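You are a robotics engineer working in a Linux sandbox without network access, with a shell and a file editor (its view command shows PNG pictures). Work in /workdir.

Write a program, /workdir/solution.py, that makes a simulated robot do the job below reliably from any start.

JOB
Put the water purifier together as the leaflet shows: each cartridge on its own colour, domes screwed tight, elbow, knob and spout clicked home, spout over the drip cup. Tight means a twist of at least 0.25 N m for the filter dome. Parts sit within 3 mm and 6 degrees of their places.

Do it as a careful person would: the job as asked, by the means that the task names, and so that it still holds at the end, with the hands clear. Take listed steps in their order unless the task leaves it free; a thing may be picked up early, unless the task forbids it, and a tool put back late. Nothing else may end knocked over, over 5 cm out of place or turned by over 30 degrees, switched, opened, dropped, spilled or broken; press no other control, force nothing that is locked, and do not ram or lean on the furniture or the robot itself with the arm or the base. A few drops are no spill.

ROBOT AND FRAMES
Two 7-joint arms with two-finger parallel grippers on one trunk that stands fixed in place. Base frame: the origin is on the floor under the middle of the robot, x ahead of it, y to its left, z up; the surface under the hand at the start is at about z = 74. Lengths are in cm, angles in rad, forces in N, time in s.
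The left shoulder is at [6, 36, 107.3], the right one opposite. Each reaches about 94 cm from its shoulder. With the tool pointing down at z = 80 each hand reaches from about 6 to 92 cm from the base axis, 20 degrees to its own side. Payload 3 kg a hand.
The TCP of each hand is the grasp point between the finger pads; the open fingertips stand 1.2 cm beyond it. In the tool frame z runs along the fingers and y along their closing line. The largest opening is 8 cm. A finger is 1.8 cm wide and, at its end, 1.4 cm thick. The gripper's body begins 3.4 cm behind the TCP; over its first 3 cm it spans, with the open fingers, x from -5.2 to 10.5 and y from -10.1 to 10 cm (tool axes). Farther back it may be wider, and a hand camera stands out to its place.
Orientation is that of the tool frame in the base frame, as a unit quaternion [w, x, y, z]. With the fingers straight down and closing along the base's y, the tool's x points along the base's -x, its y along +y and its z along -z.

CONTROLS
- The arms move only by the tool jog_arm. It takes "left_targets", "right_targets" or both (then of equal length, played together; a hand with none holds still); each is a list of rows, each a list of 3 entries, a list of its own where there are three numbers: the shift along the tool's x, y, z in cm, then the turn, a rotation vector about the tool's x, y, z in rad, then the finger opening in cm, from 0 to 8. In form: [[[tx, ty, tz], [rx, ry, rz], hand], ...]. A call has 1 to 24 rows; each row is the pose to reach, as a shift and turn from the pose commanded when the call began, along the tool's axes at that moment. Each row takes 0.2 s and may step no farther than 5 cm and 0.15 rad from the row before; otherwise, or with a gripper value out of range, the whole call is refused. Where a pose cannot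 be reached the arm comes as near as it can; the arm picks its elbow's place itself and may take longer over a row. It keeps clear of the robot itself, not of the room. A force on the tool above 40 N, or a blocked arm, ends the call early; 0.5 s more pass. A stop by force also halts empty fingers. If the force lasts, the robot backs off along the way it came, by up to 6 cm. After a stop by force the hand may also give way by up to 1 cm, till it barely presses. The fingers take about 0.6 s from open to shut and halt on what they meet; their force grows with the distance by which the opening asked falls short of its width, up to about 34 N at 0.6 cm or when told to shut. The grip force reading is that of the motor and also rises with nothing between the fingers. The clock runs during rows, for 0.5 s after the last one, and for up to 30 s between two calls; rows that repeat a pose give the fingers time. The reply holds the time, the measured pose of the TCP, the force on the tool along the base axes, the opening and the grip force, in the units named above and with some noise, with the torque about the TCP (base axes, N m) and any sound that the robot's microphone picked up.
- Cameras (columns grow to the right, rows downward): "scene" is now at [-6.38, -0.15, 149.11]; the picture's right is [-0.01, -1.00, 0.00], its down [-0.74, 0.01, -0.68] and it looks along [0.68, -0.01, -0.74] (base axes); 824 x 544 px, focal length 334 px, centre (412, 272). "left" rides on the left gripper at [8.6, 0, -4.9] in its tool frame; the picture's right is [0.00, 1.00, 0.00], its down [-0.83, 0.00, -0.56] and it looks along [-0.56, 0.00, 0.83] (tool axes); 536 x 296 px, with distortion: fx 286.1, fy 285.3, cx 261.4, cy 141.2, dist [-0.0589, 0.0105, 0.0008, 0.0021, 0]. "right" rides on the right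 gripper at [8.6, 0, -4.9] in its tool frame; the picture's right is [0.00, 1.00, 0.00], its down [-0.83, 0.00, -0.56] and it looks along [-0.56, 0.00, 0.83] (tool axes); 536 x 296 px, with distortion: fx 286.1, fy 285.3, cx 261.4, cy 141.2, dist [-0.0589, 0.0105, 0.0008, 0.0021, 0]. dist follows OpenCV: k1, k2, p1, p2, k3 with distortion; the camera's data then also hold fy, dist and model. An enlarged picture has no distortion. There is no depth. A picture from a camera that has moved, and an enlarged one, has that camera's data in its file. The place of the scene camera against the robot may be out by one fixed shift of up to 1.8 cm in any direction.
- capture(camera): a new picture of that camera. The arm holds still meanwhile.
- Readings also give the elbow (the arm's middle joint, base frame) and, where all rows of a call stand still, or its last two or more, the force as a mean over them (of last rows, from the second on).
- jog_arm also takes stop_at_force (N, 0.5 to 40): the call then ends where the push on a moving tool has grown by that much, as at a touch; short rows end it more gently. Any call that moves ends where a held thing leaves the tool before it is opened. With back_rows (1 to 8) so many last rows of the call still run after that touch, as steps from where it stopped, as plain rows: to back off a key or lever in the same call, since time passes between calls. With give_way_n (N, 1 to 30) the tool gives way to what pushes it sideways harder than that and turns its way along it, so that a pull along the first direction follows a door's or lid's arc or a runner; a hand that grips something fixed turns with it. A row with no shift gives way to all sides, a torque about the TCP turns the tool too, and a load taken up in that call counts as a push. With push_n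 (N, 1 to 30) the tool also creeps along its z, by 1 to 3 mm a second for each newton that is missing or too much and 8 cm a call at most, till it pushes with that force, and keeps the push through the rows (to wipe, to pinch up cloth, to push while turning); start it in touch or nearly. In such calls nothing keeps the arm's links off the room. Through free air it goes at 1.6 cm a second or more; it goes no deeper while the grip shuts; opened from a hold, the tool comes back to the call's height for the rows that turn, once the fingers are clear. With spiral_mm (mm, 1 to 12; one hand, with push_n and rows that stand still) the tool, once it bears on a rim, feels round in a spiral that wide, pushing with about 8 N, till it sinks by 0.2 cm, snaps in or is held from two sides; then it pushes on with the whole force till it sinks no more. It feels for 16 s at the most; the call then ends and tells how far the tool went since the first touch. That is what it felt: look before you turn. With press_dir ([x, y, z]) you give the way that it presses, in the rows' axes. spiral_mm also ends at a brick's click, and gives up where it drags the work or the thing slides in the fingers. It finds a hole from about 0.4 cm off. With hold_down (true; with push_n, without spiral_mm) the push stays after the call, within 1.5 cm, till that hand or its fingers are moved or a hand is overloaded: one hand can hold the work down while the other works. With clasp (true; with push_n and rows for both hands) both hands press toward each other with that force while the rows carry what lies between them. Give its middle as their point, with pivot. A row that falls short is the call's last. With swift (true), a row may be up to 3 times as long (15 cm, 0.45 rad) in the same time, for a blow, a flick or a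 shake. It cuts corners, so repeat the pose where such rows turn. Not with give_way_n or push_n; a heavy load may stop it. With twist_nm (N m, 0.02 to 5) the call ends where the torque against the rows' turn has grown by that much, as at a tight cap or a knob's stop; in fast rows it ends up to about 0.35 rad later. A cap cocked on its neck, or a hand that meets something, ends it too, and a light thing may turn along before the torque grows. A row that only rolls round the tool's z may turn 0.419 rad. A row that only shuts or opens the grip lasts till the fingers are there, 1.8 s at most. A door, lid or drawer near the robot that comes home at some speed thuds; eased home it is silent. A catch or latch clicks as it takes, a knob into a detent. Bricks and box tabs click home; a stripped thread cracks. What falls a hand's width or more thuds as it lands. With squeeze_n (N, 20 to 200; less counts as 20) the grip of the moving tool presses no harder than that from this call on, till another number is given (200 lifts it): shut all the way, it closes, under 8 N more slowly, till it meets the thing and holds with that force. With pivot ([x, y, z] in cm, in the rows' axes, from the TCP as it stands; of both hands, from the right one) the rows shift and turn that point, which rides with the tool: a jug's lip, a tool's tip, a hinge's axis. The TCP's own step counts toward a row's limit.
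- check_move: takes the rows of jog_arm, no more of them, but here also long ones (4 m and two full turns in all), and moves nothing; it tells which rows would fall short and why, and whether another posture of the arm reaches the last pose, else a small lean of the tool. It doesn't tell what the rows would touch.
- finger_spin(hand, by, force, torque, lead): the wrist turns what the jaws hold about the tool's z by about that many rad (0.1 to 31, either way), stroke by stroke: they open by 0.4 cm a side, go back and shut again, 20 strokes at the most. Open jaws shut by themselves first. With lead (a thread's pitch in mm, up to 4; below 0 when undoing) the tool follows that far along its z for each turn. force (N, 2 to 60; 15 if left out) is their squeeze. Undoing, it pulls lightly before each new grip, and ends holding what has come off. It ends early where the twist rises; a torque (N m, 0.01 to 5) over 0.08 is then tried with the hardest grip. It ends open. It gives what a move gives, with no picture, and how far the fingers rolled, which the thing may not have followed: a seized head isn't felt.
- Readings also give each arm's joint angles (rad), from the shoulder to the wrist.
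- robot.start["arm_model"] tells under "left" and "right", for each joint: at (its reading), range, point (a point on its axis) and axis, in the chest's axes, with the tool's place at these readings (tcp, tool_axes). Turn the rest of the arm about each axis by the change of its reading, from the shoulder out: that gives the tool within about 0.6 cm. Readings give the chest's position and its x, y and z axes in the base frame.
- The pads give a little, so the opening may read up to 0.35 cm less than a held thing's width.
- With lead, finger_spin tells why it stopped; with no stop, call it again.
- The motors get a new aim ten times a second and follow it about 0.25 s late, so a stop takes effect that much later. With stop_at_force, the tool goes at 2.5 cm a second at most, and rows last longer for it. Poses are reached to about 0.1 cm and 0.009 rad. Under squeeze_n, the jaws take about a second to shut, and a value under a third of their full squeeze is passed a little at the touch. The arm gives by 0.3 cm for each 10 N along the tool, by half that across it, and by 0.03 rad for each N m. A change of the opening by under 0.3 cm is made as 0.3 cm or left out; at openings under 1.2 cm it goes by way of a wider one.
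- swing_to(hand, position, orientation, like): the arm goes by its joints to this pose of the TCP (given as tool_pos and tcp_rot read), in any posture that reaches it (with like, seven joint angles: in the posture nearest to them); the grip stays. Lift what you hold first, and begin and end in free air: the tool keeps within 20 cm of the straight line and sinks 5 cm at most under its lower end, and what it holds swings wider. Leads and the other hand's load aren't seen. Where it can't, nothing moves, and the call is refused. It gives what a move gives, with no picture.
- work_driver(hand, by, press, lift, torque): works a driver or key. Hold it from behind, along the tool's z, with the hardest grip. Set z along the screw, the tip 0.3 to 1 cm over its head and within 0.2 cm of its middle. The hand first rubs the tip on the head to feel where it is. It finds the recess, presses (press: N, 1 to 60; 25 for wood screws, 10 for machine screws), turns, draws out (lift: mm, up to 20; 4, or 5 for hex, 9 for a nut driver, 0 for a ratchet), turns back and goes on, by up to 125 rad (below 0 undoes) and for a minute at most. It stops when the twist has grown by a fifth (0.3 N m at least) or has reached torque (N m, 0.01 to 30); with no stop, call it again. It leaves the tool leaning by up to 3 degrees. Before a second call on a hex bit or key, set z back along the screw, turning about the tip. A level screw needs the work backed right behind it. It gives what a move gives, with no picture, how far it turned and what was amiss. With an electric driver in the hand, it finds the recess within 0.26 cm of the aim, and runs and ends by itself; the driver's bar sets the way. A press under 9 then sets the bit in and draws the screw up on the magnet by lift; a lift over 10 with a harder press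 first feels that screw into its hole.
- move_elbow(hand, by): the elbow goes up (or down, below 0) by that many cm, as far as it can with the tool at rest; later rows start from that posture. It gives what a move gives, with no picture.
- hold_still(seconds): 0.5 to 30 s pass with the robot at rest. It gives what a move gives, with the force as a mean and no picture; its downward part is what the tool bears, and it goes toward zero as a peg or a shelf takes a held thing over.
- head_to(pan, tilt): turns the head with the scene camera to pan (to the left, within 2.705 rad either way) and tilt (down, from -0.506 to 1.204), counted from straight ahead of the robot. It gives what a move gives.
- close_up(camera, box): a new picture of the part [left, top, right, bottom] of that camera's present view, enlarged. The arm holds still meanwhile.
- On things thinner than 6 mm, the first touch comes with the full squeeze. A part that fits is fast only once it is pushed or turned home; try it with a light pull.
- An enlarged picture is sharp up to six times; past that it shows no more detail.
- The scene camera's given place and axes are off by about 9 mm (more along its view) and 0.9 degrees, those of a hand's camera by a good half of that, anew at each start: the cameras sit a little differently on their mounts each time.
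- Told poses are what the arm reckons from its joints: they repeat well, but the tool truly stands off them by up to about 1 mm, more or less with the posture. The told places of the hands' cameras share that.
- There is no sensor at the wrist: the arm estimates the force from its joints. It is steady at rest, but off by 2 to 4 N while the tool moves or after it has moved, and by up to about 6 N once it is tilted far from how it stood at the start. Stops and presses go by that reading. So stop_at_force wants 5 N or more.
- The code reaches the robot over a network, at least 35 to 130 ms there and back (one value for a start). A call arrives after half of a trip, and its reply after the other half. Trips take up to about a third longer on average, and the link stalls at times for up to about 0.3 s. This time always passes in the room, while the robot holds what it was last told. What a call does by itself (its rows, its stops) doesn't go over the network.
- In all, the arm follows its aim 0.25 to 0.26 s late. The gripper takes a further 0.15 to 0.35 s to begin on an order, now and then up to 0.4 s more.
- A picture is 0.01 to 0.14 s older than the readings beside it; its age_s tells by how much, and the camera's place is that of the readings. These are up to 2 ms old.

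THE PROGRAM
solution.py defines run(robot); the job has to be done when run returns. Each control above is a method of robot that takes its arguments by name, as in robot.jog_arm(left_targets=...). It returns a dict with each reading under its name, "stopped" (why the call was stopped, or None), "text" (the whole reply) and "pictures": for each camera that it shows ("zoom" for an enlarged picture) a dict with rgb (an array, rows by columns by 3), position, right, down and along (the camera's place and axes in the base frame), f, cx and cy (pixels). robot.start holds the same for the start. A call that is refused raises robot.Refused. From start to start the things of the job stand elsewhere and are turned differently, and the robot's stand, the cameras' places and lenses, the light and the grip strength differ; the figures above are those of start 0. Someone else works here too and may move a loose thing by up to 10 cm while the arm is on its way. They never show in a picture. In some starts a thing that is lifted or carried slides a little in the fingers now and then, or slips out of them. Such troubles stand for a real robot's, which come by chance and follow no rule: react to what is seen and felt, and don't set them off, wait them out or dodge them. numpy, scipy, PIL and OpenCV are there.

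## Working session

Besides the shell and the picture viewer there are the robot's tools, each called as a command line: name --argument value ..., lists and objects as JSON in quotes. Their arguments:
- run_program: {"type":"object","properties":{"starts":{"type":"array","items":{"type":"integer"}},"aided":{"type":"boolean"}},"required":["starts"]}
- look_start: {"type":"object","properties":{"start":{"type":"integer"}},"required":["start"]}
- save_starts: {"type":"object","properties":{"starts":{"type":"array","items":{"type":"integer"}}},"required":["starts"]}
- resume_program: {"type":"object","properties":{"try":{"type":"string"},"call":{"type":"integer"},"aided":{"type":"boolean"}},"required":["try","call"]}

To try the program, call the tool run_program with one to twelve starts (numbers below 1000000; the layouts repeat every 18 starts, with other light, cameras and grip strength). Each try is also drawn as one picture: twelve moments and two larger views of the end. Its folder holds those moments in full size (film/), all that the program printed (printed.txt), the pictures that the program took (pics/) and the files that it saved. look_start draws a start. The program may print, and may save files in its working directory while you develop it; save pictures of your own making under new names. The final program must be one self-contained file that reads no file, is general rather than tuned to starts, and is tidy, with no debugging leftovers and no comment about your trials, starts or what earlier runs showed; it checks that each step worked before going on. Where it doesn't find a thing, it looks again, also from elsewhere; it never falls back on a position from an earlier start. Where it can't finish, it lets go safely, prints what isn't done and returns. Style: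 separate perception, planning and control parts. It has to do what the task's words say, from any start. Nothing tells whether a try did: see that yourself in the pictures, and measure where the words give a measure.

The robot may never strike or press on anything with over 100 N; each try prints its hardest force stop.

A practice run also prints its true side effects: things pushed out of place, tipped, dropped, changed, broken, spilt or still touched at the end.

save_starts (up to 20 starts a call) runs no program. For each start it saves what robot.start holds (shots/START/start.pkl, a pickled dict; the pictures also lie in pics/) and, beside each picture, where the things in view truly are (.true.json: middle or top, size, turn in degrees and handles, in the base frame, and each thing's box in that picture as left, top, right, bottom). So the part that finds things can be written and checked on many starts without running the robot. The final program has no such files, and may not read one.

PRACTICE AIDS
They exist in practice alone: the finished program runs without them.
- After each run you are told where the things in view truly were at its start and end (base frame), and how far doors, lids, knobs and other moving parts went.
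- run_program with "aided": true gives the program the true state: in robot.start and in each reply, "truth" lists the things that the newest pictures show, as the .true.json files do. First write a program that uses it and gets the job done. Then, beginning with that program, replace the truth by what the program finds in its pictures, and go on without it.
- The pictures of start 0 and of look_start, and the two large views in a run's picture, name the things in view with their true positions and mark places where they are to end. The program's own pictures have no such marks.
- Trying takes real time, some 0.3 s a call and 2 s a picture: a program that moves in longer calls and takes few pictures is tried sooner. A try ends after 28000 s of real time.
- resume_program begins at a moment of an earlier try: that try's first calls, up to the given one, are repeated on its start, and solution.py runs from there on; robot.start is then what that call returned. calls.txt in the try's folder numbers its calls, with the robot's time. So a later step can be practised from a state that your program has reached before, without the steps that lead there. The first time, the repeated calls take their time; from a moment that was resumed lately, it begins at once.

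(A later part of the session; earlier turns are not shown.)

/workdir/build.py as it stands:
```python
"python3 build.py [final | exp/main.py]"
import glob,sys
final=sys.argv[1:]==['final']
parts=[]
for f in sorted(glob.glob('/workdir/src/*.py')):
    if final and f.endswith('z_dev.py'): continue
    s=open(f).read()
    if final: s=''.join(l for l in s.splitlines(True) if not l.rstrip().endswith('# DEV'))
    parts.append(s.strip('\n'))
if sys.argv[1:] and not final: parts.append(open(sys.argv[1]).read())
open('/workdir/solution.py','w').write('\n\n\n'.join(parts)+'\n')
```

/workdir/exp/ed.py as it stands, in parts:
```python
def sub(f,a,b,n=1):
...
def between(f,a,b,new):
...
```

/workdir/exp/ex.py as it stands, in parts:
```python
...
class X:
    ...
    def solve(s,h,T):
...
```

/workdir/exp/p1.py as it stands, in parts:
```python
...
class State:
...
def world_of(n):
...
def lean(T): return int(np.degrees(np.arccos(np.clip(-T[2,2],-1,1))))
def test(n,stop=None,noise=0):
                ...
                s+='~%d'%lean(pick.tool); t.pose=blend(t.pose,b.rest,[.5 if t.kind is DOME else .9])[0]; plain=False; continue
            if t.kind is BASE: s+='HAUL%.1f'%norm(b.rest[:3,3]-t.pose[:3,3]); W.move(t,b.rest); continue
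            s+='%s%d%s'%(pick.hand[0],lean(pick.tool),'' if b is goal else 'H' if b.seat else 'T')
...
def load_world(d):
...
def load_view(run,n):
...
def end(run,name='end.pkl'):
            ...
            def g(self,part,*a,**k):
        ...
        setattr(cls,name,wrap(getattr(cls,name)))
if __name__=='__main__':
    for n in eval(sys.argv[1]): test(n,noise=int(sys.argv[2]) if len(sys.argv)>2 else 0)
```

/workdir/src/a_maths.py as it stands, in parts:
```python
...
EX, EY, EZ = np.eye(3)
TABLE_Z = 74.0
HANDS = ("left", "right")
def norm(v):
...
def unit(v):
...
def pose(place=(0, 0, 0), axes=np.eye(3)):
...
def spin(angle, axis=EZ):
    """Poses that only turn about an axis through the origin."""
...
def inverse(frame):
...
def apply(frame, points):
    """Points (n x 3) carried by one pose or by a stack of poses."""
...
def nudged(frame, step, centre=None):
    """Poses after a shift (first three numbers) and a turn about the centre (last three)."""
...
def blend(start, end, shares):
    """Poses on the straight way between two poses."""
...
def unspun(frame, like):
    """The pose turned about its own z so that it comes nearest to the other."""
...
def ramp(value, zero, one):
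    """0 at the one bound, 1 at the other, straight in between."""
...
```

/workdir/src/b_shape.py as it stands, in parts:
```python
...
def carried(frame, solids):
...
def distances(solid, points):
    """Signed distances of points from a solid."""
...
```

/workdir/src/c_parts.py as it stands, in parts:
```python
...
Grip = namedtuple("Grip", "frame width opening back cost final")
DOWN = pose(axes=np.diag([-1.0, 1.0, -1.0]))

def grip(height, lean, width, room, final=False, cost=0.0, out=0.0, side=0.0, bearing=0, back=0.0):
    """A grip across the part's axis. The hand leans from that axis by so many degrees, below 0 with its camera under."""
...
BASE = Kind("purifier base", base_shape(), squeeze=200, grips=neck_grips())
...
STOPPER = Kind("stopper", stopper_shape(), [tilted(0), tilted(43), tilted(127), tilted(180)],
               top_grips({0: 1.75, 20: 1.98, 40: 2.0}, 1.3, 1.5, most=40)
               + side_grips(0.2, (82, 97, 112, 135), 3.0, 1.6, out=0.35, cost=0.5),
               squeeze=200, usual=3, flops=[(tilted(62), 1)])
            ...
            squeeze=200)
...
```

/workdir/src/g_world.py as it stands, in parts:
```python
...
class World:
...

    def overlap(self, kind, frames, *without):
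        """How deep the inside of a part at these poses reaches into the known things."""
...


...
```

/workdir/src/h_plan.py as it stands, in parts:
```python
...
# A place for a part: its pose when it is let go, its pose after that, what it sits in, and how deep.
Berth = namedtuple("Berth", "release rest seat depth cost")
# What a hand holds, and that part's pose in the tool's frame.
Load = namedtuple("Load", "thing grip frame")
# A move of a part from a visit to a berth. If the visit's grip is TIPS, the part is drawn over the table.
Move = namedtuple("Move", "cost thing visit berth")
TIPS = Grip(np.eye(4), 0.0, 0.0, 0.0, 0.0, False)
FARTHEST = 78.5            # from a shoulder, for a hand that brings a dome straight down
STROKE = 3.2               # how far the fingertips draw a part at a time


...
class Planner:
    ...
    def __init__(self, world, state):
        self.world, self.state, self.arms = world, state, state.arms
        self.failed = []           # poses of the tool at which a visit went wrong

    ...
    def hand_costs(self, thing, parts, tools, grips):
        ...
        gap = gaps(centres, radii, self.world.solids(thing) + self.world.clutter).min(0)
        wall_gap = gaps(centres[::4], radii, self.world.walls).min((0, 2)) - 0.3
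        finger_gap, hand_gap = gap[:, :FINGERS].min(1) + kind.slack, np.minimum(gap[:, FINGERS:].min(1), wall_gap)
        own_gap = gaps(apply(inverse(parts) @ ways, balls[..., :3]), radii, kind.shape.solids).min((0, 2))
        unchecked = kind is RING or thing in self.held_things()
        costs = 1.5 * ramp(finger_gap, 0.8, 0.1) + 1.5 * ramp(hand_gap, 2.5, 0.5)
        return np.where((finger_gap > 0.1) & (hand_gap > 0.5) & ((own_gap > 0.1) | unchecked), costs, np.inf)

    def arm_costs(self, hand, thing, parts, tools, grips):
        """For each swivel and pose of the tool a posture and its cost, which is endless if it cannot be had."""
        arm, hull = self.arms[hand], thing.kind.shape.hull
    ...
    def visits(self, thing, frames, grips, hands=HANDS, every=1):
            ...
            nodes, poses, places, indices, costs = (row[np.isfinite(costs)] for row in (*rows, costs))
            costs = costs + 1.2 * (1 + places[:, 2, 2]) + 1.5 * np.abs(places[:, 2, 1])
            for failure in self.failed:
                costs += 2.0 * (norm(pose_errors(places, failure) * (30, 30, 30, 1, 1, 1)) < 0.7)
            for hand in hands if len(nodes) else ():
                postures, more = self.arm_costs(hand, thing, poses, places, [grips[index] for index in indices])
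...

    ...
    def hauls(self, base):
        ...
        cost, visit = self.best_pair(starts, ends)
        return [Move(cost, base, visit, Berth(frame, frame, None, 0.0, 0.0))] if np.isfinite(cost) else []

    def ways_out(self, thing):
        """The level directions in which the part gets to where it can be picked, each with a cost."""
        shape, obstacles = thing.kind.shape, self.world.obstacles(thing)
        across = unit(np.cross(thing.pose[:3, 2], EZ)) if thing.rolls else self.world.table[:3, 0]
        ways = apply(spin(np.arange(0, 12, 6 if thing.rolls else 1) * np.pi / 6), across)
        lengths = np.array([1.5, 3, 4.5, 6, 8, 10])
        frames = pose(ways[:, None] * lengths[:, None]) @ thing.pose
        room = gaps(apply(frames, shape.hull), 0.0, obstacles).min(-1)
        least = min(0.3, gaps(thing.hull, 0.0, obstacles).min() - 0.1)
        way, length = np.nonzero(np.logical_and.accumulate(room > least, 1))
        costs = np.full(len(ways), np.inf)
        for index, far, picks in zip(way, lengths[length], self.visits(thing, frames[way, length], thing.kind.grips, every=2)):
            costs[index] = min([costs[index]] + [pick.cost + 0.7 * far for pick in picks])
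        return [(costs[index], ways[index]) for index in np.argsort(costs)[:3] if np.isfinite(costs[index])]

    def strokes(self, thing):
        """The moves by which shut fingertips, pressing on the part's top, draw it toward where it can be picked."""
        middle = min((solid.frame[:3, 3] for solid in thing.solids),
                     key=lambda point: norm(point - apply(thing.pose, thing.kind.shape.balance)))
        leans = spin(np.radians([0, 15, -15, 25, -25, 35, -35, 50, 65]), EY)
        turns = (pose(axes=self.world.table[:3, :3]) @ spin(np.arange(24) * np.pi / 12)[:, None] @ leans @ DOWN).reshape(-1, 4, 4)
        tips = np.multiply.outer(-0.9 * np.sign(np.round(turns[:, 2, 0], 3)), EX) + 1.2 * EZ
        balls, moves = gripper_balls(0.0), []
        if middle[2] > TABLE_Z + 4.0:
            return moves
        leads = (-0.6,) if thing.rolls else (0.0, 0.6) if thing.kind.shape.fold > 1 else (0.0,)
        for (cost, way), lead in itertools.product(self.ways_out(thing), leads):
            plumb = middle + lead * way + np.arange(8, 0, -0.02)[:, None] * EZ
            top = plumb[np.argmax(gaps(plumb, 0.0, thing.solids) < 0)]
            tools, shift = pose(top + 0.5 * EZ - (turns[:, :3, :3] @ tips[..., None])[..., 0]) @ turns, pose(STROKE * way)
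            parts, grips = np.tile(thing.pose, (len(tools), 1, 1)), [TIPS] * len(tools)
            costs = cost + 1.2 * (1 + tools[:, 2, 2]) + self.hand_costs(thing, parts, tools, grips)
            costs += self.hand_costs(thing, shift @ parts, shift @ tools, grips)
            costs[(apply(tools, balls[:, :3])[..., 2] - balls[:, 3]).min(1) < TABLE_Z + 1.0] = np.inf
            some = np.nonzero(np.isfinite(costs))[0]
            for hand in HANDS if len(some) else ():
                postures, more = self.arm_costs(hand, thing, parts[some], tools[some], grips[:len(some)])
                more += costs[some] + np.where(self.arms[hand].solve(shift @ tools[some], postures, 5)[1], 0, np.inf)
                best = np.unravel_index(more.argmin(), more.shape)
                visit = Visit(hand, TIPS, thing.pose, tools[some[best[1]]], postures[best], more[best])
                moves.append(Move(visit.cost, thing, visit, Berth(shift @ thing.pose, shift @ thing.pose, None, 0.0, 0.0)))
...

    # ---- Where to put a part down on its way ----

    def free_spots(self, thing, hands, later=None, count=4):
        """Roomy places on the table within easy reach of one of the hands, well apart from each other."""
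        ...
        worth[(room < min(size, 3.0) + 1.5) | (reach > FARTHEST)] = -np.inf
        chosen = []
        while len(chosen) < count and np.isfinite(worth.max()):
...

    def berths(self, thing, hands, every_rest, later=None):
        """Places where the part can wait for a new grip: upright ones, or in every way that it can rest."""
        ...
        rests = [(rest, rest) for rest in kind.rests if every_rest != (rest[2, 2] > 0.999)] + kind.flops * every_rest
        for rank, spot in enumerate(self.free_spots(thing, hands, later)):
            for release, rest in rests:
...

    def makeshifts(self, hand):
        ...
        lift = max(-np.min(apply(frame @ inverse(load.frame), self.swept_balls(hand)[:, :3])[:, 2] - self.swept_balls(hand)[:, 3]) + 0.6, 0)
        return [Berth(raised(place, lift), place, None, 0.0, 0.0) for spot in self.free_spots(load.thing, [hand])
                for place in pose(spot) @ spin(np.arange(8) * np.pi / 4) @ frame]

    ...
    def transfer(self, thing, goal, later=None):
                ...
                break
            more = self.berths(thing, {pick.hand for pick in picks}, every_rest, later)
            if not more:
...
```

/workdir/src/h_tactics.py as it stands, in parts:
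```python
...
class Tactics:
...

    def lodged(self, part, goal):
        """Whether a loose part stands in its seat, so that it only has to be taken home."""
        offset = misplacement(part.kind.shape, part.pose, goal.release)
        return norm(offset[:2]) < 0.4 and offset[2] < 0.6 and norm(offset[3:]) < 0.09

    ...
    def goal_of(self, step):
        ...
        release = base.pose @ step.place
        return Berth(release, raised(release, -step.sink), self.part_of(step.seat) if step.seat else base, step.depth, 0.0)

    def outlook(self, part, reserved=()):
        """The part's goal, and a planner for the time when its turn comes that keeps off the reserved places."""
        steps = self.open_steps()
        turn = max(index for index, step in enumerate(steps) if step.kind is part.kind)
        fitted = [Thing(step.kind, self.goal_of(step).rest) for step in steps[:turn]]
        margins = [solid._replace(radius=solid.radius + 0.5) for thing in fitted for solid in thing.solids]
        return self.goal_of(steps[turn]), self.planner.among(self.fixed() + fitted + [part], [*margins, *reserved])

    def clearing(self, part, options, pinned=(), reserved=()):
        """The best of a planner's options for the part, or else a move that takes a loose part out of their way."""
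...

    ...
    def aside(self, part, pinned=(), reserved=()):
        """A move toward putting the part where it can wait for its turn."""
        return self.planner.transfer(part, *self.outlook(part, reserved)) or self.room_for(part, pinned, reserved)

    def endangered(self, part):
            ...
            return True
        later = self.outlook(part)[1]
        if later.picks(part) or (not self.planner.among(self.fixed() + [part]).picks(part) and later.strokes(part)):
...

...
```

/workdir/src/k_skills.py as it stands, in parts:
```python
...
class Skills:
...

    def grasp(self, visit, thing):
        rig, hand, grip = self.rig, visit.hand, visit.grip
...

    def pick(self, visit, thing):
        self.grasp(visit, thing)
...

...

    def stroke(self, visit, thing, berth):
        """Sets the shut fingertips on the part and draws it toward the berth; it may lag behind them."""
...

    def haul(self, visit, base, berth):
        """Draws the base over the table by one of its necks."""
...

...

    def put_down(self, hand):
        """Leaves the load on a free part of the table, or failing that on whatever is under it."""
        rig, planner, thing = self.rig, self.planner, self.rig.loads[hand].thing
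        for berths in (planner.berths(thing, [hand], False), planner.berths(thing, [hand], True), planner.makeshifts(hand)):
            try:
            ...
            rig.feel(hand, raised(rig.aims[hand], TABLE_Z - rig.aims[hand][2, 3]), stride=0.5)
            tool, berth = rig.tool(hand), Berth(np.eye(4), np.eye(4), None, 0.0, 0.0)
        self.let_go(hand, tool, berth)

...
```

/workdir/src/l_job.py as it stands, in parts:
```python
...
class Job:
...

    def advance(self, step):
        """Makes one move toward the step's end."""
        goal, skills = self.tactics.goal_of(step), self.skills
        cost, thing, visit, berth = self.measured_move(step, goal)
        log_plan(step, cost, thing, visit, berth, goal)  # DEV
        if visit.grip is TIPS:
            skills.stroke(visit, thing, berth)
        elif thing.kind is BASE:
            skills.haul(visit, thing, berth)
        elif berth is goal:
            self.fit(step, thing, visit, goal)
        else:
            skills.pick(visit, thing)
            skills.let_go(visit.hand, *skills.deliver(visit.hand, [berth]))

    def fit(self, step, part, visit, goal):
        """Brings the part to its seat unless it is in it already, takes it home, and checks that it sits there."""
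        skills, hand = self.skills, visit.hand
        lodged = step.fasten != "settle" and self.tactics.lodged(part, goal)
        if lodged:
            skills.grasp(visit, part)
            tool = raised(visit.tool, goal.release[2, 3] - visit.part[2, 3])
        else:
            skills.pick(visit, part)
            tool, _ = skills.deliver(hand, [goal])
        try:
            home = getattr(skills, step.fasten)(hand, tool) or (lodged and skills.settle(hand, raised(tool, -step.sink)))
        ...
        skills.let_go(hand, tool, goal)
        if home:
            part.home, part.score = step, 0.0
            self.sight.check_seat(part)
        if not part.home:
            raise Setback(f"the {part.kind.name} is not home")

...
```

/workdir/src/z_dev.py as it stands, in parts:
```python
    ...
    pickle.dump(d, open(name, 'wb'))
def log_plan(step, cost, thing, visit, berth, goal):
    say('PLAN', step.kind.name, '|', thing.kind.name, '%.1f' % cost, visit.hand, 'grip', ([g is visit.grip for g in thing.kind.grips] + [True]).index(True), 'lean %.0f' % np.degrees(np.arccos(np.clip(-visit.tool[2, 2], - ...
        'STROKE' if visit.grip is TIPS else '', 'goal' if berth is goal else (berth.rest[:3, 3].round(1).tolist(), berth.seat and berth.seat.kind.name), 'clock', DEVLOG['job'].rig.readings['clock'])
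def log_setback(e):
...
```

View /workdir/pics/s.png

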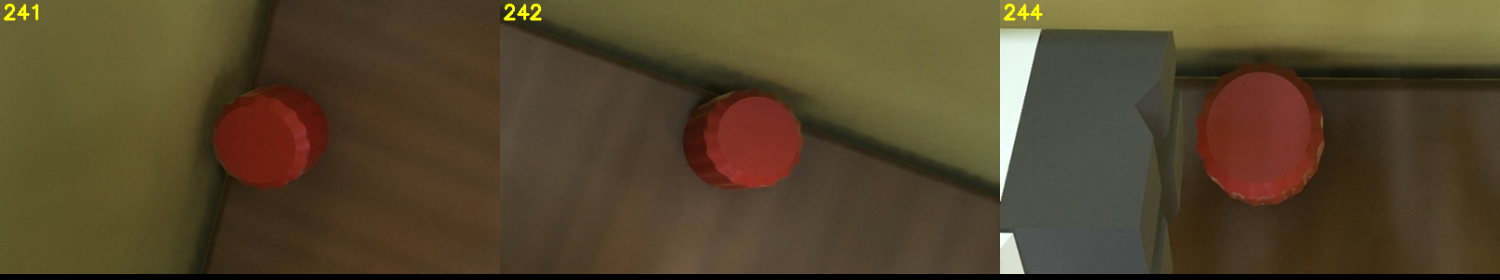

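```bash
cd /workdir/exp; export OMP_NUM_THREADS=1 OPENBLAS_NUM_THREADS=1; cat > g1.py <<'E'
from p1 import *
W,P,TT=end('034_start54'); k=W.the(KNOB); print(k.centre); W0=world_of(0); print(W0.the(KNOB).centre)
p=np.array([69.7,-46.3,75]); print(distances(W.walls[0],p),distances(W0.walls[0],p))
for n,uvs in ((241,[(271,2),(200,272)]),(242,[(2,22),(498,205)]),(244,[(180,75),(490,75)])):
    v,_,S,d=load_view('034_start54',n)
    for uv in uvs:
        r=v.frame[:3,:3]@np.r_[(np.array(uv)*536/500-v.middle)/v.f,1]; q=v.eye+r*(74-v.eye[2])/r[2]; print(n,q.round(2),'to wall54 %.2f wall0 %.2f'%(distances(W.walls[0],q),distances(W0.walls[0],q)))
for r in sorted(glob.glob('/workdir/runs/0[23]*/world.pkl')):
    W=load_world(pickle.load(open(r,'rb'))); n=int(r.split('start')[1].split('/')[0])%18; W0=world_of(n)
    pts=apply(W0.table,np.array([(x,W0.table_bounds[0,1]+10,1) for x in (W0.table_bounds[0,0]+5,W0.table_bounds[1,0]-20)])); print(r[14:25],n,(distances(W.walls[0],pts)-distances(W0.walls[0],pts)).round(1),end='; ')
E
timeout 500 python3 g1.py | head -70; grep -E "inspect.*knob" ../runs/034_start54/log.txt | cut -d' ' -f8-11 | tr '\n' ' '
```

```text
[ 69.423 -44.825  74.993]
[ 70.042 -46.204  75.005]
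1.4385887533818345 1.4859374407134371
241 [ 66.1  -48.18  74.  ] to wall54 0.16 wall0 0.24
241 [ 75.62 -46.62  74.  ] to wall54 0.17 wall0 0.17
242 [ 77.72 -46.19  74.  ] to wall54 0.26 wall0 0.25
242 [ 61.22 -48.81  74.  ] to wall54 0.32 wall0 0.43
244 [ 71.97 -47.41  74.  ] to wall54 -0.02 wall0 0.01
244 [ 64.27 -48.73  74.  ] to wall54 -0.09 wall0 0.00
020_start42 6 [-0.6 -1. ]; 020_start45 9 [-0.3 -0.8]; 020_start46 10 [-0.5 -0.9]; 023_start42 6 [-0.6 -1. ]; 023_start50 14 [-0.4 -1.1]; 025_start42 6 [-0.7 -1. ]; 025_start50 14 [-0.3 -1.2]; 026_start42 6 [-0.6 -1. ]; 026_start50 14 [-0.5 -1. ]; 028_start59 5 [-0.1  0. ]; 028_start60 6 [-0.2 -0.2]; 028_start64 10 [ 0.3 -0.2]; 028_start68 14 [ 0.5 -0.3]; 034_start54 0 [-0.2  0.2]; 034_start55 1 [-0.1  0.2]; 034_start62 8 [0.2 0.2]; 034_start63 9 [ 0.3 -0.3]; 034_start70 16 [-0.2 -0. ]; e8799989 [69.63, -46.32, 74.99] e9778899 [69.64, -46.27, 75.0] e9688989 [69.69, -46.3, 74.98] e9787989 [69.66, -46.26, 75.0] e9687999 [69.67, -46.29, 74.99] e9687999 [69.68, -46.34, 75.0] e9688989 [69.71, -46.36, 75.01] e9688999 [69.68, -46.33, 74.99] e8688989 [69.66, -46.36, 75.0] e9788989 [69.68, -46.36, 74.99] e9688989 [69.7, -46.38, 75.0] e9787989 [69.72, -46.44, 74.97] e9688989 [69.69, -46.43, 75.0] e9688999 [69.7, -46.42, 75.01] e9688999 [69.72, -46.51, 75.0] e9788999 [69.69, -46.46, 75.0] e9688999 [69.72, -46.49, 74.99] e9788989 [69.72, -46.52, 75.01] e8688999 [69.73, -46.53, 74.97] e9688989 [69.72, -46.5, 75.0] e8688989 [69.69, -46.51, 75.01] e9688999 [69.72, -46.53, 74.98] e9788989 [69.7, -46.52, 75.0] e9687989 [69.72, -46.58, 75.0] e9688989 [69.72, -46.56, 74.99] 
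```

```bash
cd /workdir; grep -E "PLAN|SETBACK|inspect.*ring|find.*ring" runs/034_start63/log.txt | cut -c1-150 | tail -32 | head -16; sed -n 1,58p src/i_rig.py
```

```text
 120 find #33 sealing ring 0.83 sh1.00 sn0.98 e9899999 [49.08, -6.09, 75.76] tilt 0 
 120 find #33 sealing ring 0.82 sh1.00 sn0.98 e9898999 [47.47, 1.22, 75.76] tilt 1 
 120 find #33 sealing ring 0.81 sh1.00 sn0.98 e9898999 [45.85, 8.54, 75.76] tilt 1 
 252 PLAN sealing ring | hose elbow 19.7 right grip 36 lean 26  ([36.2, 36.5, 75.0], None) clock 130.8
 325 inspect #49 sealing ring 0.79 sh1.00 sn0.86 e9998898 [45.98, 8.63, 75.76] tilt 0 
 332 inspect #52 sealing ring 0.78 sh1.00 sn0.87 e9899998 [47.58, 1.28, 75.74] tilt 0 
 333 PLAN sealing ring | sealing ring 2.5 right grip 0 lean 0  goal clock 179.9
 395 inspect #65 sealing ring 0.69 sh1.00 sn0.69 e7887798 [47.55, 1.31, 75.76] tilt 1 
 396 PLAN sealing ring | sealing ring 2.3 right grip 0 lean 1  goal clock 213.4
 460 inspect #78 sealing ring 0.70 sh1.00 sn0.78 e8897798 [49.15, -6.04, 75.76] tilt 1 
 461 PLAN sealing ring | sealing ring 2.3 right grip 1 lean 1  goal clock 248.2
 488 SETBACK the right hand did not get where it should (stopped in row 5 (right hand): the held thing left the tool; the commanded pose is now the me
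 512 find #85 sealing ring 0.58 sh0.66 sn0.95 e9909999 [70.86, -10.08, 77.06] tilt 1 
 527 inspect #87 sealing ring 0.62 sh0.69 sn0.74 e7899999 [70.87, -10.16, 77.08] tilt 2 
 528 SETBACK no sealing ring can be taken to its place
 559 inspect #91 sealing ring 0.69 sh0.78 sn0.85 e8998999 [70.87, -10.16, 77.07] tilt 2 
# ======================================================================================
# Control: the robot's moves, grips and pictures
# ======================================================================================

# Lengths of a row in cm.
BRISK, CAREFUL, CREEPING = 4.0, 1.3, 0.1
TOUCH = 8.0                # N at which a guarded move ends
GIVE = 0.05                # cm by which the arm may give for each N
PICTURE_SIZES = {"scene": np.array([824, 544]), "left": np.array([536, 296]), "right": np.array([536, 296])}


class Rig:
    """The robot, with what it last reported."""

    def __init__(self, robot):
        self.robot, self.readings = robot, robot.start
        chest = pose(self.readings["chest position"], np.transpose(self.readings["chest axes"]))
        self.arms = {hand: Arm(self.readings["arm_model"][hand], chest, inward) for hand, inward in zip(HANDS, (-EY, EY))}
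        self.cameras = {"scene": Camera(1.2, 0.02), "left": Camera(), "right": Camera()}
        self.openings, self.loads = dict.fromkeys(HANDS, 8.0), dict.fromkeys(HANDS)
        self.aims = {hand: self.tool(hand) for hand in HANDS}      # the poses commanded, as far as they are known
        self.busy_hand, self.heard = None, ""

    # ---- Readings ----

    def posture(self, hand):
        return np.array(self.readings[f"{hand}_joint angles"], float)

    def tool(self, hand):
        return pose(self.readings[f"{hand}_tool_pos"],
                    Rotation.from_quat(np.roll(self.readings[f"{hand}_tcp_rot"], -1)).as_matrix())

    def width(self, hand):
        return self.readings[f"{hand}_width"]

    def twist(self, hand):
        """The torque with which a right-hand thread under the tool resists being tightened."""
        return self.readings[f"{hand}_moment"][2]

    def roll_from(self, hand, tool):
        return turn_vector((inverse(tool) @ self.tool(hand))[:3, :3])[2]

    def holds(self, hand, grip):
        """Whether the fingers stand as far apart as they do on the part."""
        return max(grip.width - 0.75, 0.15) < self.width(hand) < grip.width + 0.5

    # ---- Moves ----

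    def call(self, name, **arguments):
        """Calls a control; tells whether it ran to its end."""
        try:
            self.readings = getattr(self.robot, name)(**arguments)
        except self.robot.Refused as refusal:
            raise Setback(f"{name} was refused: {refusal}") from None
        self.heard += self.readings["text"]
        if "hand" in arguments:
            self.aims[arguments["hand"]] = self.tool(arguments["hand"])
        log_call(name, arguments, self.readings)  # DEV
```

```bash
cd /workdir/exp; export OMP_NUM_THREADS=1 OPENBLAS_NUM_THREADS=1; python3 - <<'E'
from ed import *
sub('h_plan.py','''# A move of a part from a visit to a berth. If the visit's grip is TIPS, the part is drawn over the table.
Move = namedtuple("Move", "cost thing visit berth")
TIPS = Grip(np.eye(4), 0.0, 0.0, 0.0, 0.0, False)
FARTHEST = 78.5            # from a shoulder, for a hand that brings a dome straight down
STROKE = 3.2               # how far the fingertips draw a part at a time
''','''# A move of a thing from a visit to a berth, and the skill that makes it.
Move = namedtuple("Move", "cost thing visit berth skill", defaults=["carry"])
FARTHEST = 78.5            # from a shoulder, for a hand that brings a dome straight down
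STROKE = 3.2               # how far the fingertips go at a time as they roll a part
''')
sub('h_plan.py','''        wall_gap = gaps(centres[::4], radii, self.world.walls).min((0, 2)) - 0.3
''','''        wall_gap = (gaps(centres[::4], radii, self.world.walls).min(2) + [[0.4], [-0.3]]).min(0)      # the last bit is felt
''')
sub('h_plan.py','''        costs = 1.5 * ramp(finger_gap, 0.8, 0.1) + 1.5 * ramp(hand_gap, 2.5, 0.5)
''','''        costs = 1.5 * ramp(finger_gap, 0.8, 0.1) + 1.5 * ramp(hand_gap, 2.5, 0.5)
        costs += 1.2 * (1 + tools[:, 2, 2]) + 1.5 * np.abs(tools[:, 2, 1])
        for failure in self.failed:
            costs += 2.0 * (norm(pose_errors(tools, failure) * (30, 30, 30, 1, 1, 1)) < 0.7)
''')
sub('h_plan.py','''            costs = costs + 1.2 * (1 + places[:, 2, 2]) + 1.5 * np.abs(places[:, 2, 1])
            for failure in self.failed:
                costs += 2.0 * (norm(pose_errors(places, failure) * (30, 30, 30, 1, 1, 1)) < 0.7)
''','')
sub('h_plan.py','''        return [Move(cost, base, visit, Berth(frame, frame, None, 0.0, 0.0))] if np.isfinite(cost) else []''',
'''        return [Move(cost, base, visit, Berth(frame, frame), "haul")] if np.isfinite(cost) else []''')
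sub('h_plan.py','''Berth = namedtuple("Berth", "release rest seat depth cost")''','''Berth = namedtuple("Berth", "release rest seat depth cost", defaults=[None, 0.0, 0.0])''')
sub('h_plan.py','''Berth(raised(place, lift), place, None, 0.0, 0.0)''','''Berth(raised(place, lift), place)''')
sub('k_skills.py','''Berth(np.eye(4), np.eye(4), None, 0.0, 0.0)''','''Berth(np.eye(4), np.eye(4))''')
sub('h_tactics.py','''else base, step.depth, 0.0)''','''else base, step.depth)''')
between('h_plan.py','''    def ways_out(self, thing):''','''    # ---- Where to put a part down''','''    def ways_out(self, thing):
        """The shifts over the table by which the part gets to where it can be picked, each with a cost."""
        shape, obstacles = thing.kind.shape, self.world.obstacles(thing)
        across = unit(np.cross(thing.pose[:3, 2], EZ)) if thing.rolls else self.world.table[:3, 0]
        ways = apply(spin(np.arange(0, 12, 6 if thing.rolls else 1) * np.pi / 6), across)
        shifts = ways[:, None] * np.array([1.5, 3, 4.5, 6, 8, 10])[:, None]
        room = gaps(apply(pose(shifts) @ thing.pose, shape.hull), 0.0, obstacles).min(-1)
        least = min(0.3, gaps(thing.hull, 0.0, obstacles).min() - 0.1)
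        free = np.logical_and.accumulate((room > least) & (self.world.inset(thing.centre + shifts) > 3), 1)
        costs = np.full(free.shape, np.inf)
        costs[free] = [min((pick.cost for pick in picks), default=np.inf)
                       for picks in self.visits(thing, pose(shifts[free]) @ thing.pose, thing.kind.grips, every=2)]
        costs += (0.7 if thing.rolls else 0.3) * norm(shifts)
        return [(costs[way].min(), shifts[way, costs[way].argmin()]) for way in np.argsort(costs.min(1))[:4]
                if np.isfinite(costs[way].min())]

    def strokes(self, thing):
        """The moves that take a part over the table toward where it can be picked.

        What rolls is rolled under the shut fingertips; anything else is pinched between them and dragged.
        """
        middle = min((solid.frame[:3, 3] for solid in thing.solids),
                     key=lambda point: norm(point - apply(thing.pose, thing.kind.shape.balance)))
        leans = spin(np.radians([0, 15, -15, 22, -22, 30, -30, -35, 45, 55, 62]), EY)
        turns = (pose(axes=self.world.walls[0].frame[:3, :3]) @ spin(np.arange(24) * np.pi / 12)[:, None] @ leans @ DOWN)
        corners = np.multiply.outer(-0.9 * np.sign(np.round(turns[..., 2, 0], 3)), EX) + 1.2 * EZ
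        turns, moves = (turns @ pose(-corners)).reshape(-1, 4, 4), []
        for cost, shift in self.ways_out(thing) if middle[2] < TABLE_Z + 4.0 else ():
            plumb = middle - 0.6 * thing.rolls * unit(shift) + np.arange(8, 0, -0.02)[:, None] * EZ
            top = plumb[np.argmax(gaps(plumb, 0.0, thing.solids) < 0)]
            if thing.rolls:
                tools = pose(top + 0.5 * EZ) @ turns
                moves += self.slides(thing, tools, [SHUT] * len(tools), STROKE * unit(shift), cost, "roll_out")
            for bite in () if thing.rolls else (1.3, 0.7):
                moves += self.slides(thing, *self.pinches(thing, pose(top - bite * EZ) @ turns), shift, cost - bite, "drag")
        return moves

    def pinches(self, thing, tools):
        """The poses shifted along their closing lines till the part is in the middle, and the grips that go round it."""
        points = apply(inverse(tools), thing.hull)
        near = np.abs(points[..., 0]) < np.abs(points[..., 0]).min(1, keepdims=True) + 2.2
        low, high = np.where(near, points[..., 1], np.inf).min(1), np.where(near, points[..., 1], -np.inf).max(1)
        grips = [SHUT._replace(width=width, opening=min(width + 1.3, 8.0), back=2.0) for width in high - low]
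        return tools @ pose(np.outer((low + high) / 2, EY)), grips

    def slides(self, thing, tools, grips, shift, cost, skill):
        """For each hand the best move that begins at one of the tool's poses and shifts the part so."""
        parts, onward, moves = np.tile(thing.pose, (len(tools), 1, 1)), pose(shift), []
        costs = cost + self.hand_costs(thing, parts, tools, grips) + 0.5 * self.hand_costs(thing, onward @ parts, onward @ tools, grips)
        balls = gripper_balls(0.0)
        costs[(apply(tools, balls[:, :3])[..., 2] - balls[:, 3]).min(1) < TABLE_Z + (1.0 if thing.rolls else 0.3)] = np.inf
        some = np.nonzero(np.isfinite(costs))[0]
        for hand in HANDS if len(some) else ():
            postures, more = self.arm_costs(hand, thing, parts[some], tools[some], [grips[index] for index in some])
            more += costs[some] + np.where(self.arms[hand].solve(onward @ tools[some], postures, 5)[1], 0, np.inf)
            best = np.unravel_index(more.argmin(), more.shape)
            visit = Visit(hand, grips[some[best[1]]], thing.pose, tools[some[best[1]]], postures[best], more[best])
            moves.append(Move(visit.cost, thing, visit, Berth(onward @ thing.pose, onward @ thing.pose), skill))
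        return [move for move in moves if np.isfinite(move.cost)]

''')
sub('c_parts.py','''DOWN = pose(''','''SHUT = Grip(np.eye(4), 0.0, 0.0, 0.0, 0.0, False)
DOWN = pose(''')
sub('g_world.py','''    def overlap(self''','''    def inset(self, points):
        """How far points are from the table's front edge."""
        return apply(inverse(self.table), points)[..., 0] - self.table_bounds[0, 0]

    def overlap(self''')
between('h_plan.py','''    def free_spots(self''','''        chosen = []''','''    def free_spots(self, thing, crews, size, later=None, count=4):
        """Places on the table, well apart, with room for that size and within easy reach of one hand of each crew."""
        world = self.world
        spots = world.table_points(2.0, 3 + size)
        obstacles = world.obstacles(thing) + (later.world.obstacles(thing) if later else [])
        room, tall = (np.min([distances(solid, spots + height * EZ) for solid in obstacles], 0) for height in (1, 7))
        reach = np.max([np.min([norm(spots[:, :2] - self.arms[hand].shoulder[:2]) for hand in crew], 0) for crew in crews], 0)
        worth = (np.minimum(room, size + 5) + 0.5 * np.minimum(tall, 14) + 0.5 * np.minimum(world.inset(spots), 12)
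                 - 0.2 * np.maximum(np.abs(reach - 55) - 10, 0) - 0.04 * norm(spots - thing.centre)
                 - 0.06 * norm(spots - world.the(BASE).centre))
        worth[(room < min(size, 3.0) + 1.5) | (reach > FARTHEST)] = -np.inf
''')
sub('h_plan.py','''    def berths(self, thing, hands, every_rest, later=None):''','''    def berths(self, thing, crews, every_rest, later=None):''')
sub('h_plan.py','''        for rank, spot in enumerate(self.free_spots(thing, hands, later)):''','''        size = kind.shape.size if every_rest else min(kind.shape.size, 3.0)
        for rank, spot in enumerate(self.free_spots(thing, crews, size, later)):''')
sub('h_plan.py','''self.free_spots(load.thing, [hand])''','''self.free_spots(load.thing, [[hand]], load.thing.kind.shape.size)''')
sub('h_plan.py','''self.berths(thing, {pick.hand for pick in picks}, every_rest, later)''','''self.berths(thing, [{visit.hand for visit in visits} for visits in (picks, ends)], every_rest, later)''')
sub('k_skills.py','''planner.berths(thing, [hand], False), planner.berths(thing, [hand], True)''','''planner.berths(thing, [[hand]], False), planner.berths(thing, [[hand]], True)''')
between('h_tactics.py','''    def outlook(self''','''    def clearing(''','''    def outlook(self, part, reserved=()):
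        """A planner for the time when the part's turn comes at the latest; it keeps off the reserved places."""
        steps = self.open_steps()
        turn = max(index for index, step in enumerate(steps) if step.kind is part.kind)
        fitted = [Thing(step.kind, self.goal_of(step).rest) for step in steps[:turn]]
        margins = [solid._replace(radius=solid.radius + 0.5) for thing in fitted for solid in thing.solids]
        return self.planner.among(self.fixed() + fitted + [part], [*margins, *reserved])

''')
sub('h_tactics.py','''        return self.planner.transfer(part, *self.outlook(part, reserved)) or self.room_for(part, pinned, reserved)
''','''        later = self.outlook(part, reserved)
        for step in reversed(self.open_steps()):
            if step.kind is part.kind and (move := self.planner.transfer(part, self.goal_of(step), later)):
                return move
        return self.room_for(part, pinned, reserved)
''')
sub('h_tactics.py','''self.outlook(part)[1]''','''self.outlook(part)''')
sub('h_tactics.py','''    def lodged(self, part, goal):
        """Whether a loose part stands in its seat, so that it only has to be taken home."""
        offset = misplacement(part.kind.shape, part.pose, goal.release)
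''','''    def lodged(self, part, place):
        """Whether a loose part stands at a place in its seat, or only a little above it."""
        offset = misplacement(part.kind.shape, part.pose, place)
''')
between('k_skills.py','''    def grasp(self''','''    def pick(''','''    def close_on(self, visit, thing, squeeze):
        rig, hand = self.rig, visit.hand
        self.approach(visit, thing, 3.0, thing)
        self.sight.confirm(hand, thing)
        rig.lead(hand, [backed(visit.tool, visit.grip.back), visit.tool], 0.4, stop_at_force=TOUCH)
        if rig.miss(hand, visit.tool) > 0.3:
            raise Setback(f"the fingers met something on their way to the {thing.kind.name}")
        rig.set_fingers(hand, 0.0, squeeze_n=squeeze)

    def grasp(self, visit, thing):
        self.close_on(visit, thing, thing.kind.squeeze)
        if not self.rig.holds(visit.hand, visit.grip):
            raise Setback(f"the fingers missed the {thing.kind.name}")
        self.rig.loads[visit.hand] = Load(thing, visit.grip, inverse(visit.tool) @ unspun(visit.part, thing.pose))

''')
between('k_skills.py','''    def stroke(self''','''    def haul(''','''    def roll_out(self, visit, thing, berth):
        """Sets the shut fingertips on the part and rolls it toward the berth; it goes about half as far as they do."""
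        rig, hand = self.rig, visit.hand
        self.approach(visit, thing, 1.5, thing)
        if rig.feel(hand, raised(visit.tool, -1.3), 5.0) < -1.15:
            raise Setback(f"the fingertips missed the {thing.kind.name}")
        rig.rub(hand, berth.rest @ inverse(thing.pose) @ rig.aims[hand], 6.0)
        thing.pose = blend(thing.pose, berth.rest, [0.55])[0]
        self.planner.failed.append(visit.tool)
        self.withdraw(hand)

    def drag(self, visit, thing, berth):
        """Pinches the part lightly, however it comes to lie between the fingers, and drags it to the berth."""
        rig, hand = self.rig, visit.hand
        self.close_on(visit, thing, 20)
        if rig.width(hand) < 0.3 or not rig.lead(hand, [berth.rest @ inverse(thing.pose) @ visit.tool], 0.4, stop_at_force=15.0):
            raise Setback(f"the {thing.kind.name} does not come along")
        thing.pose = berth.rest
        rig.set_fingers(hand, visit.grip.opening)
        self.withdraw(hand, visit.grip.back)

''')
between('l_job.py','''    def advance(self''','''        if lodged:
''','''    def advance(self, step):
        """Makes one move toward the step's end."""
        goal = self.tactics.goal_of(step)
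        for part in self.tactics.loose(step.kind):
            if step.fasten == "settle" and self.tactics.lodged(part, goal.rest):
                part.pose = goal.rest
                if self.sits(part, step):
                    return
        cost, thing, visit, berth, skill = self.measured_move(step, goal)
        log_plan(step, cost, thing, visit, berth, goal, skill)  # DEV
        if berth is goal:
            self.fit(step, thing, visit, goal)
        else:
            getattr(self.skills, skill)(visit, thing, berth)

    def sits(self, part, step):
        """Counts the step as done by the part if a close look bears that out."""
        part.home, part.score = step, 0.0
        self.sight.check_seat(part)
        return part.home is step

    def fit(self, step, part, visit, goal):
        """Brings the part to its seat unless it is in it already, takes it home, and checks that it sits there."""
        skills, hand = self.skills, visit.hand
        lodged = step.fasten != "settle" and self.tactics.lodged(part, goal.release)
''')
sub('l_job.py','''        if home:
            part.home, part.score = step, 0.0
            self.sight.check_seat(part)
        if not part.home:
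''','''        if not (home and self.sits(part, step)):
''')
sub('k_skills.py','''    def put_down(self''','''    def carry(self, visit, thing, berth):
        self.pick(visit, thing)
        self.let_go(visit.hand, *self.deliver(visit.hand, [berth]))

    def put_down(self''')
sub('z_dev.py','''def log_plan(step, cost, thing, visit, berth, goal):''','''def log_plan(step, cost, thing, visit, berth, goal, skill):''')
sub('z_dev.py',"""'STROKE' if visit.grip is TIPS else ''""","skill")
sub('h_plan.py','''        self.failed = []           # poses of the tool at which a visit went wrong''','''        self.failed = []           # poses of the tool that are not worth a second try''')
E
cat > mc.py <<'E'
"Monte-Carlo of the tactics: mc.py layouts seeds ; seed 0 = no troubles"
from p1 import *
def free(W,t,T,g=0.2):
    h=apply(T,t.kind.shape.hull); return gaps(h,0.,W.obstacles(t)).min()>g and W.inset(h).min()>0.5 and all(gaps(o.hull,0.,carried(T,t.kind.shape.solids)).min()>g for o in W.parts if o is not t)
def mc(n,seed):
    W=world_of(n); W.paint={0:'white',1:'black',2:'orange'}; S=State(); P=Planner(W,S); TT=Tactics(W,P); out=[]; t0=time.time(); N=0; worst=0
    rng=np.random.default_rng(seed*100+n)
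    if n==1: W.things+=[Thing(GRID,pose((20.2,-61.3,74))),Thing(STOPPER,pose((21,-44,74))@STOPPER.rests[0])]
    for i,k in enumerate(W.missing()): W.things.append(Thing(k,W.the(BASE).pose@pose((-12-8*i,-25.5,0))@k.rests[0]))
    W.clutter=[b for b in W.clutter if min(distances(b,t.centre) for t in W.parts)>1]
    if seed:
        for t in W.parts: t.pose=nudged(t.pose,np.r_[rng.normal(size=2)*.12,0,0,0,rng.normal()*.015],t.centre)
        W.walls[0]=W.walls[0]._replace(frame=W.walls[0].frame@pose((0,rng.normal()*.2,0)))
    ev={rng.integers(0,17):'move',rng.integers(0,17):'move',rng.integers(0,17):'drop'} if seed else {}
    for si,step in enumerate(TT.steps):
        s=step.kind.name[-5:]+':'; plain=True
        if si in ev:
            t=TT.loose(step.kind)[0] if rng.random()<.7 or ev[si]=='drop' else TT.loose()[rng.integers(len(TT.loose()))]
            for _ in range(200):
                if ev[si]=='move': a=rng.random()*6.3; T=pose(rng.uniform(4,10)*np.array([np.cos(a),np.sin(a),0]))@t.pose; T=raised(T,74-apply(T,t.kind.shape.hull)[:,2].min())
                else: c=t.centre+rng.random()*(W.the(BASE).centre-t.centre)+rng.normal(size=3)*7; T=pose((*c[:2],74))@spin(rng.random()*6.3)@t.kind.rests[rng.integers(len(t.kind.rests))]
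                if free(W,t,T) and not (ev[si]=='move' and t.kind.plug and abs(t.pose[2,2])>.9): t.pose=T; s+='(%s %s)'%(ev[si],t.kind.name[-5:]); break
        for k in range(20):
            goal=TT.goal_of(step); t1=time.time(); m=TT.next_move(step,goal); worst=max(worst,time.time()-t1)
            if m is None or k==19:
                t=TT.loose(step.kind)[0]; plain=False
                pickle.dump(dict(things=[(x.kind.name,x.pose) for x in W.things],homes=[x.home and [y is x.home for y in TT.steps].index(True) for x in W.things],table=W.table,bounds=W.table_bounds,walls=[tuple(x) for x in W.walls],clutter=[tuple(x) for x in W.clutter]),open(f'/workdir/runs/mc/{n}_{seed}_{si}.pkl','wb'))
                s+='%s#%d(picks %d ends %d at %s tilt %d)'%('LOOP' if m else 'FAIL',si,len(P.picks(t)),len(P.visits(t,goal.release[None],[g for g in t.kind.grips if g.final])[0]),t.centre.round(),180-lean(t.pose)); break
            t,pick,b=m.thing,m.visit,m.berth; N+=1; S.q[pick.hand]=pick.posture; S.busy_hand=pick.hand
            if t.kind is not step.kind: s+='[%s]'%t.kind.name[-5:]; plain=False
            if m.skill=='roll_out': s+='~%d'%lean(pick.tool); t.pose=blend(t.pose,b.rest,[rng.uniform(.35,.7)])[0]; plain=False; P.failed.append(pick.tool); continue
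            if m.skill=='drag': s+='DRAG%d/%.0f'%(lean(pick.tool),norm(b.rest[:3,3]-t.pose[:3,3])); t.pose=b.rest; plain=False; continue
            if t.kind is BASE: s+='HAUL%.1f'%norm(b.rest[:3,3]-t.pose[:3,3]); W.move(t,b.rest); continue
            s+='%s%d%s'%(pick.hand[0],lean(pick.tool),'' if b is goal else 'H' if b.seat else 'T')
            if b is goal: break
            t.pose=b.rest
        t.pose=goal.rest; t.home=step
        if not plain or k>2: out.append(s)
    print(n,seed,'%.0fs max%.0f %dm'%(time.time()-t0,worst,N),' '.join(out),flush=True)
if __name__=='__main__':
    os.makedirs('/workdir/runs/mc',exist_ok=True)
    for seed in eval(sys.argv[2]):
        for n in eval(sys.argv[1]): mc(n,seed)
E
cat > mcall.sh <<'E'
export OMP_NUM_THREADS=1 OPENBLAS_NUM_THREADS=1; cd /workdir/exp
python3 mc.py "range(0,18,2)" "$1" > /tmp/a.txt 2>&1 &
python3 mc.py "range(1,18,2)" "$1" > /tmp/b.txt 2>&1; wait; cat /tmp/a.txt /tmp/b.txt
E
(timeout 280 python3 mc.py [0] [0] & timeout 280 python3 mc.py [9] [0]; wait) 2>&1 | tail -20
```

```text
0 0 25s max6 25m opper:[ dome]r0Tr2 knob:[ grid]r12TDRAG61/4r25
9 0 28s max6 25m  ring:[elbow]r26Tr0 opper:[ dome]r30TDRAG15/8r2
```

```bash
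cd /workdir/exp; timeout 570 bash mcall.sh "[0]" | cut -c1-330
```

```text
0 0 27s max6 25m opper:[ dome]r0Tr2 knob:[ grid]r12TDRAG61/4r25
2 0 24s max3 25m 
4 0 24s max3 29m  dome:[p cup]r11T~34~45r15Tr45Tr0
6 0 13s max2 21m 
8 0 25s max5 27m  ring:[opper]l0T[ base]HAUL3.0[ dome]l19T[ dome]l44T[p cup]r25Tl0
10 0 32s max5 26m 
12 0 28s max3 27m opper:[ dome]r0Tr19 knob:[p cup]r0Tr26Tr12
14 0 37s max5 28m 
16 0 28s max3 26m elbow:DRAG0/3l1Tl52Hl0
1 0 21s max3 28m  dome:~22r15Tr30Tr0
3 0 30s max9 25m  ring:[elbow]l5Tl0
5 0 23s max3 24m 
7 0 29s max7 25m  ring:[elbow]r4Tr0
9 0 30s max7 25m  ring:[elbow]r26Tr0 opper:[ dome]r30TDRAG15/8r2
11 0 18s max3 24m  ring:[ dome]r19T[ dome]r28Tr0
13 0 23s max4 25m 
15 0 19s max3 27m  dome:[p cup]r11T~34~55~21~0r33Tr0 elbow:[spout]l34Hl0Tl25Hl0
17 0 30s max4 28m 
```

```bash
cd /workdir; python3 build.py
cd exp; (nohup nice -n 19 bash -c 'export OMP_NUM_THREADS=1 OPENBLAS_NUM_THREADS=1; python3 mc.py "range(18)" "range(1,7)"' > /tmp/mc.txt 2>&1 &)
```

```text
(no output)
```

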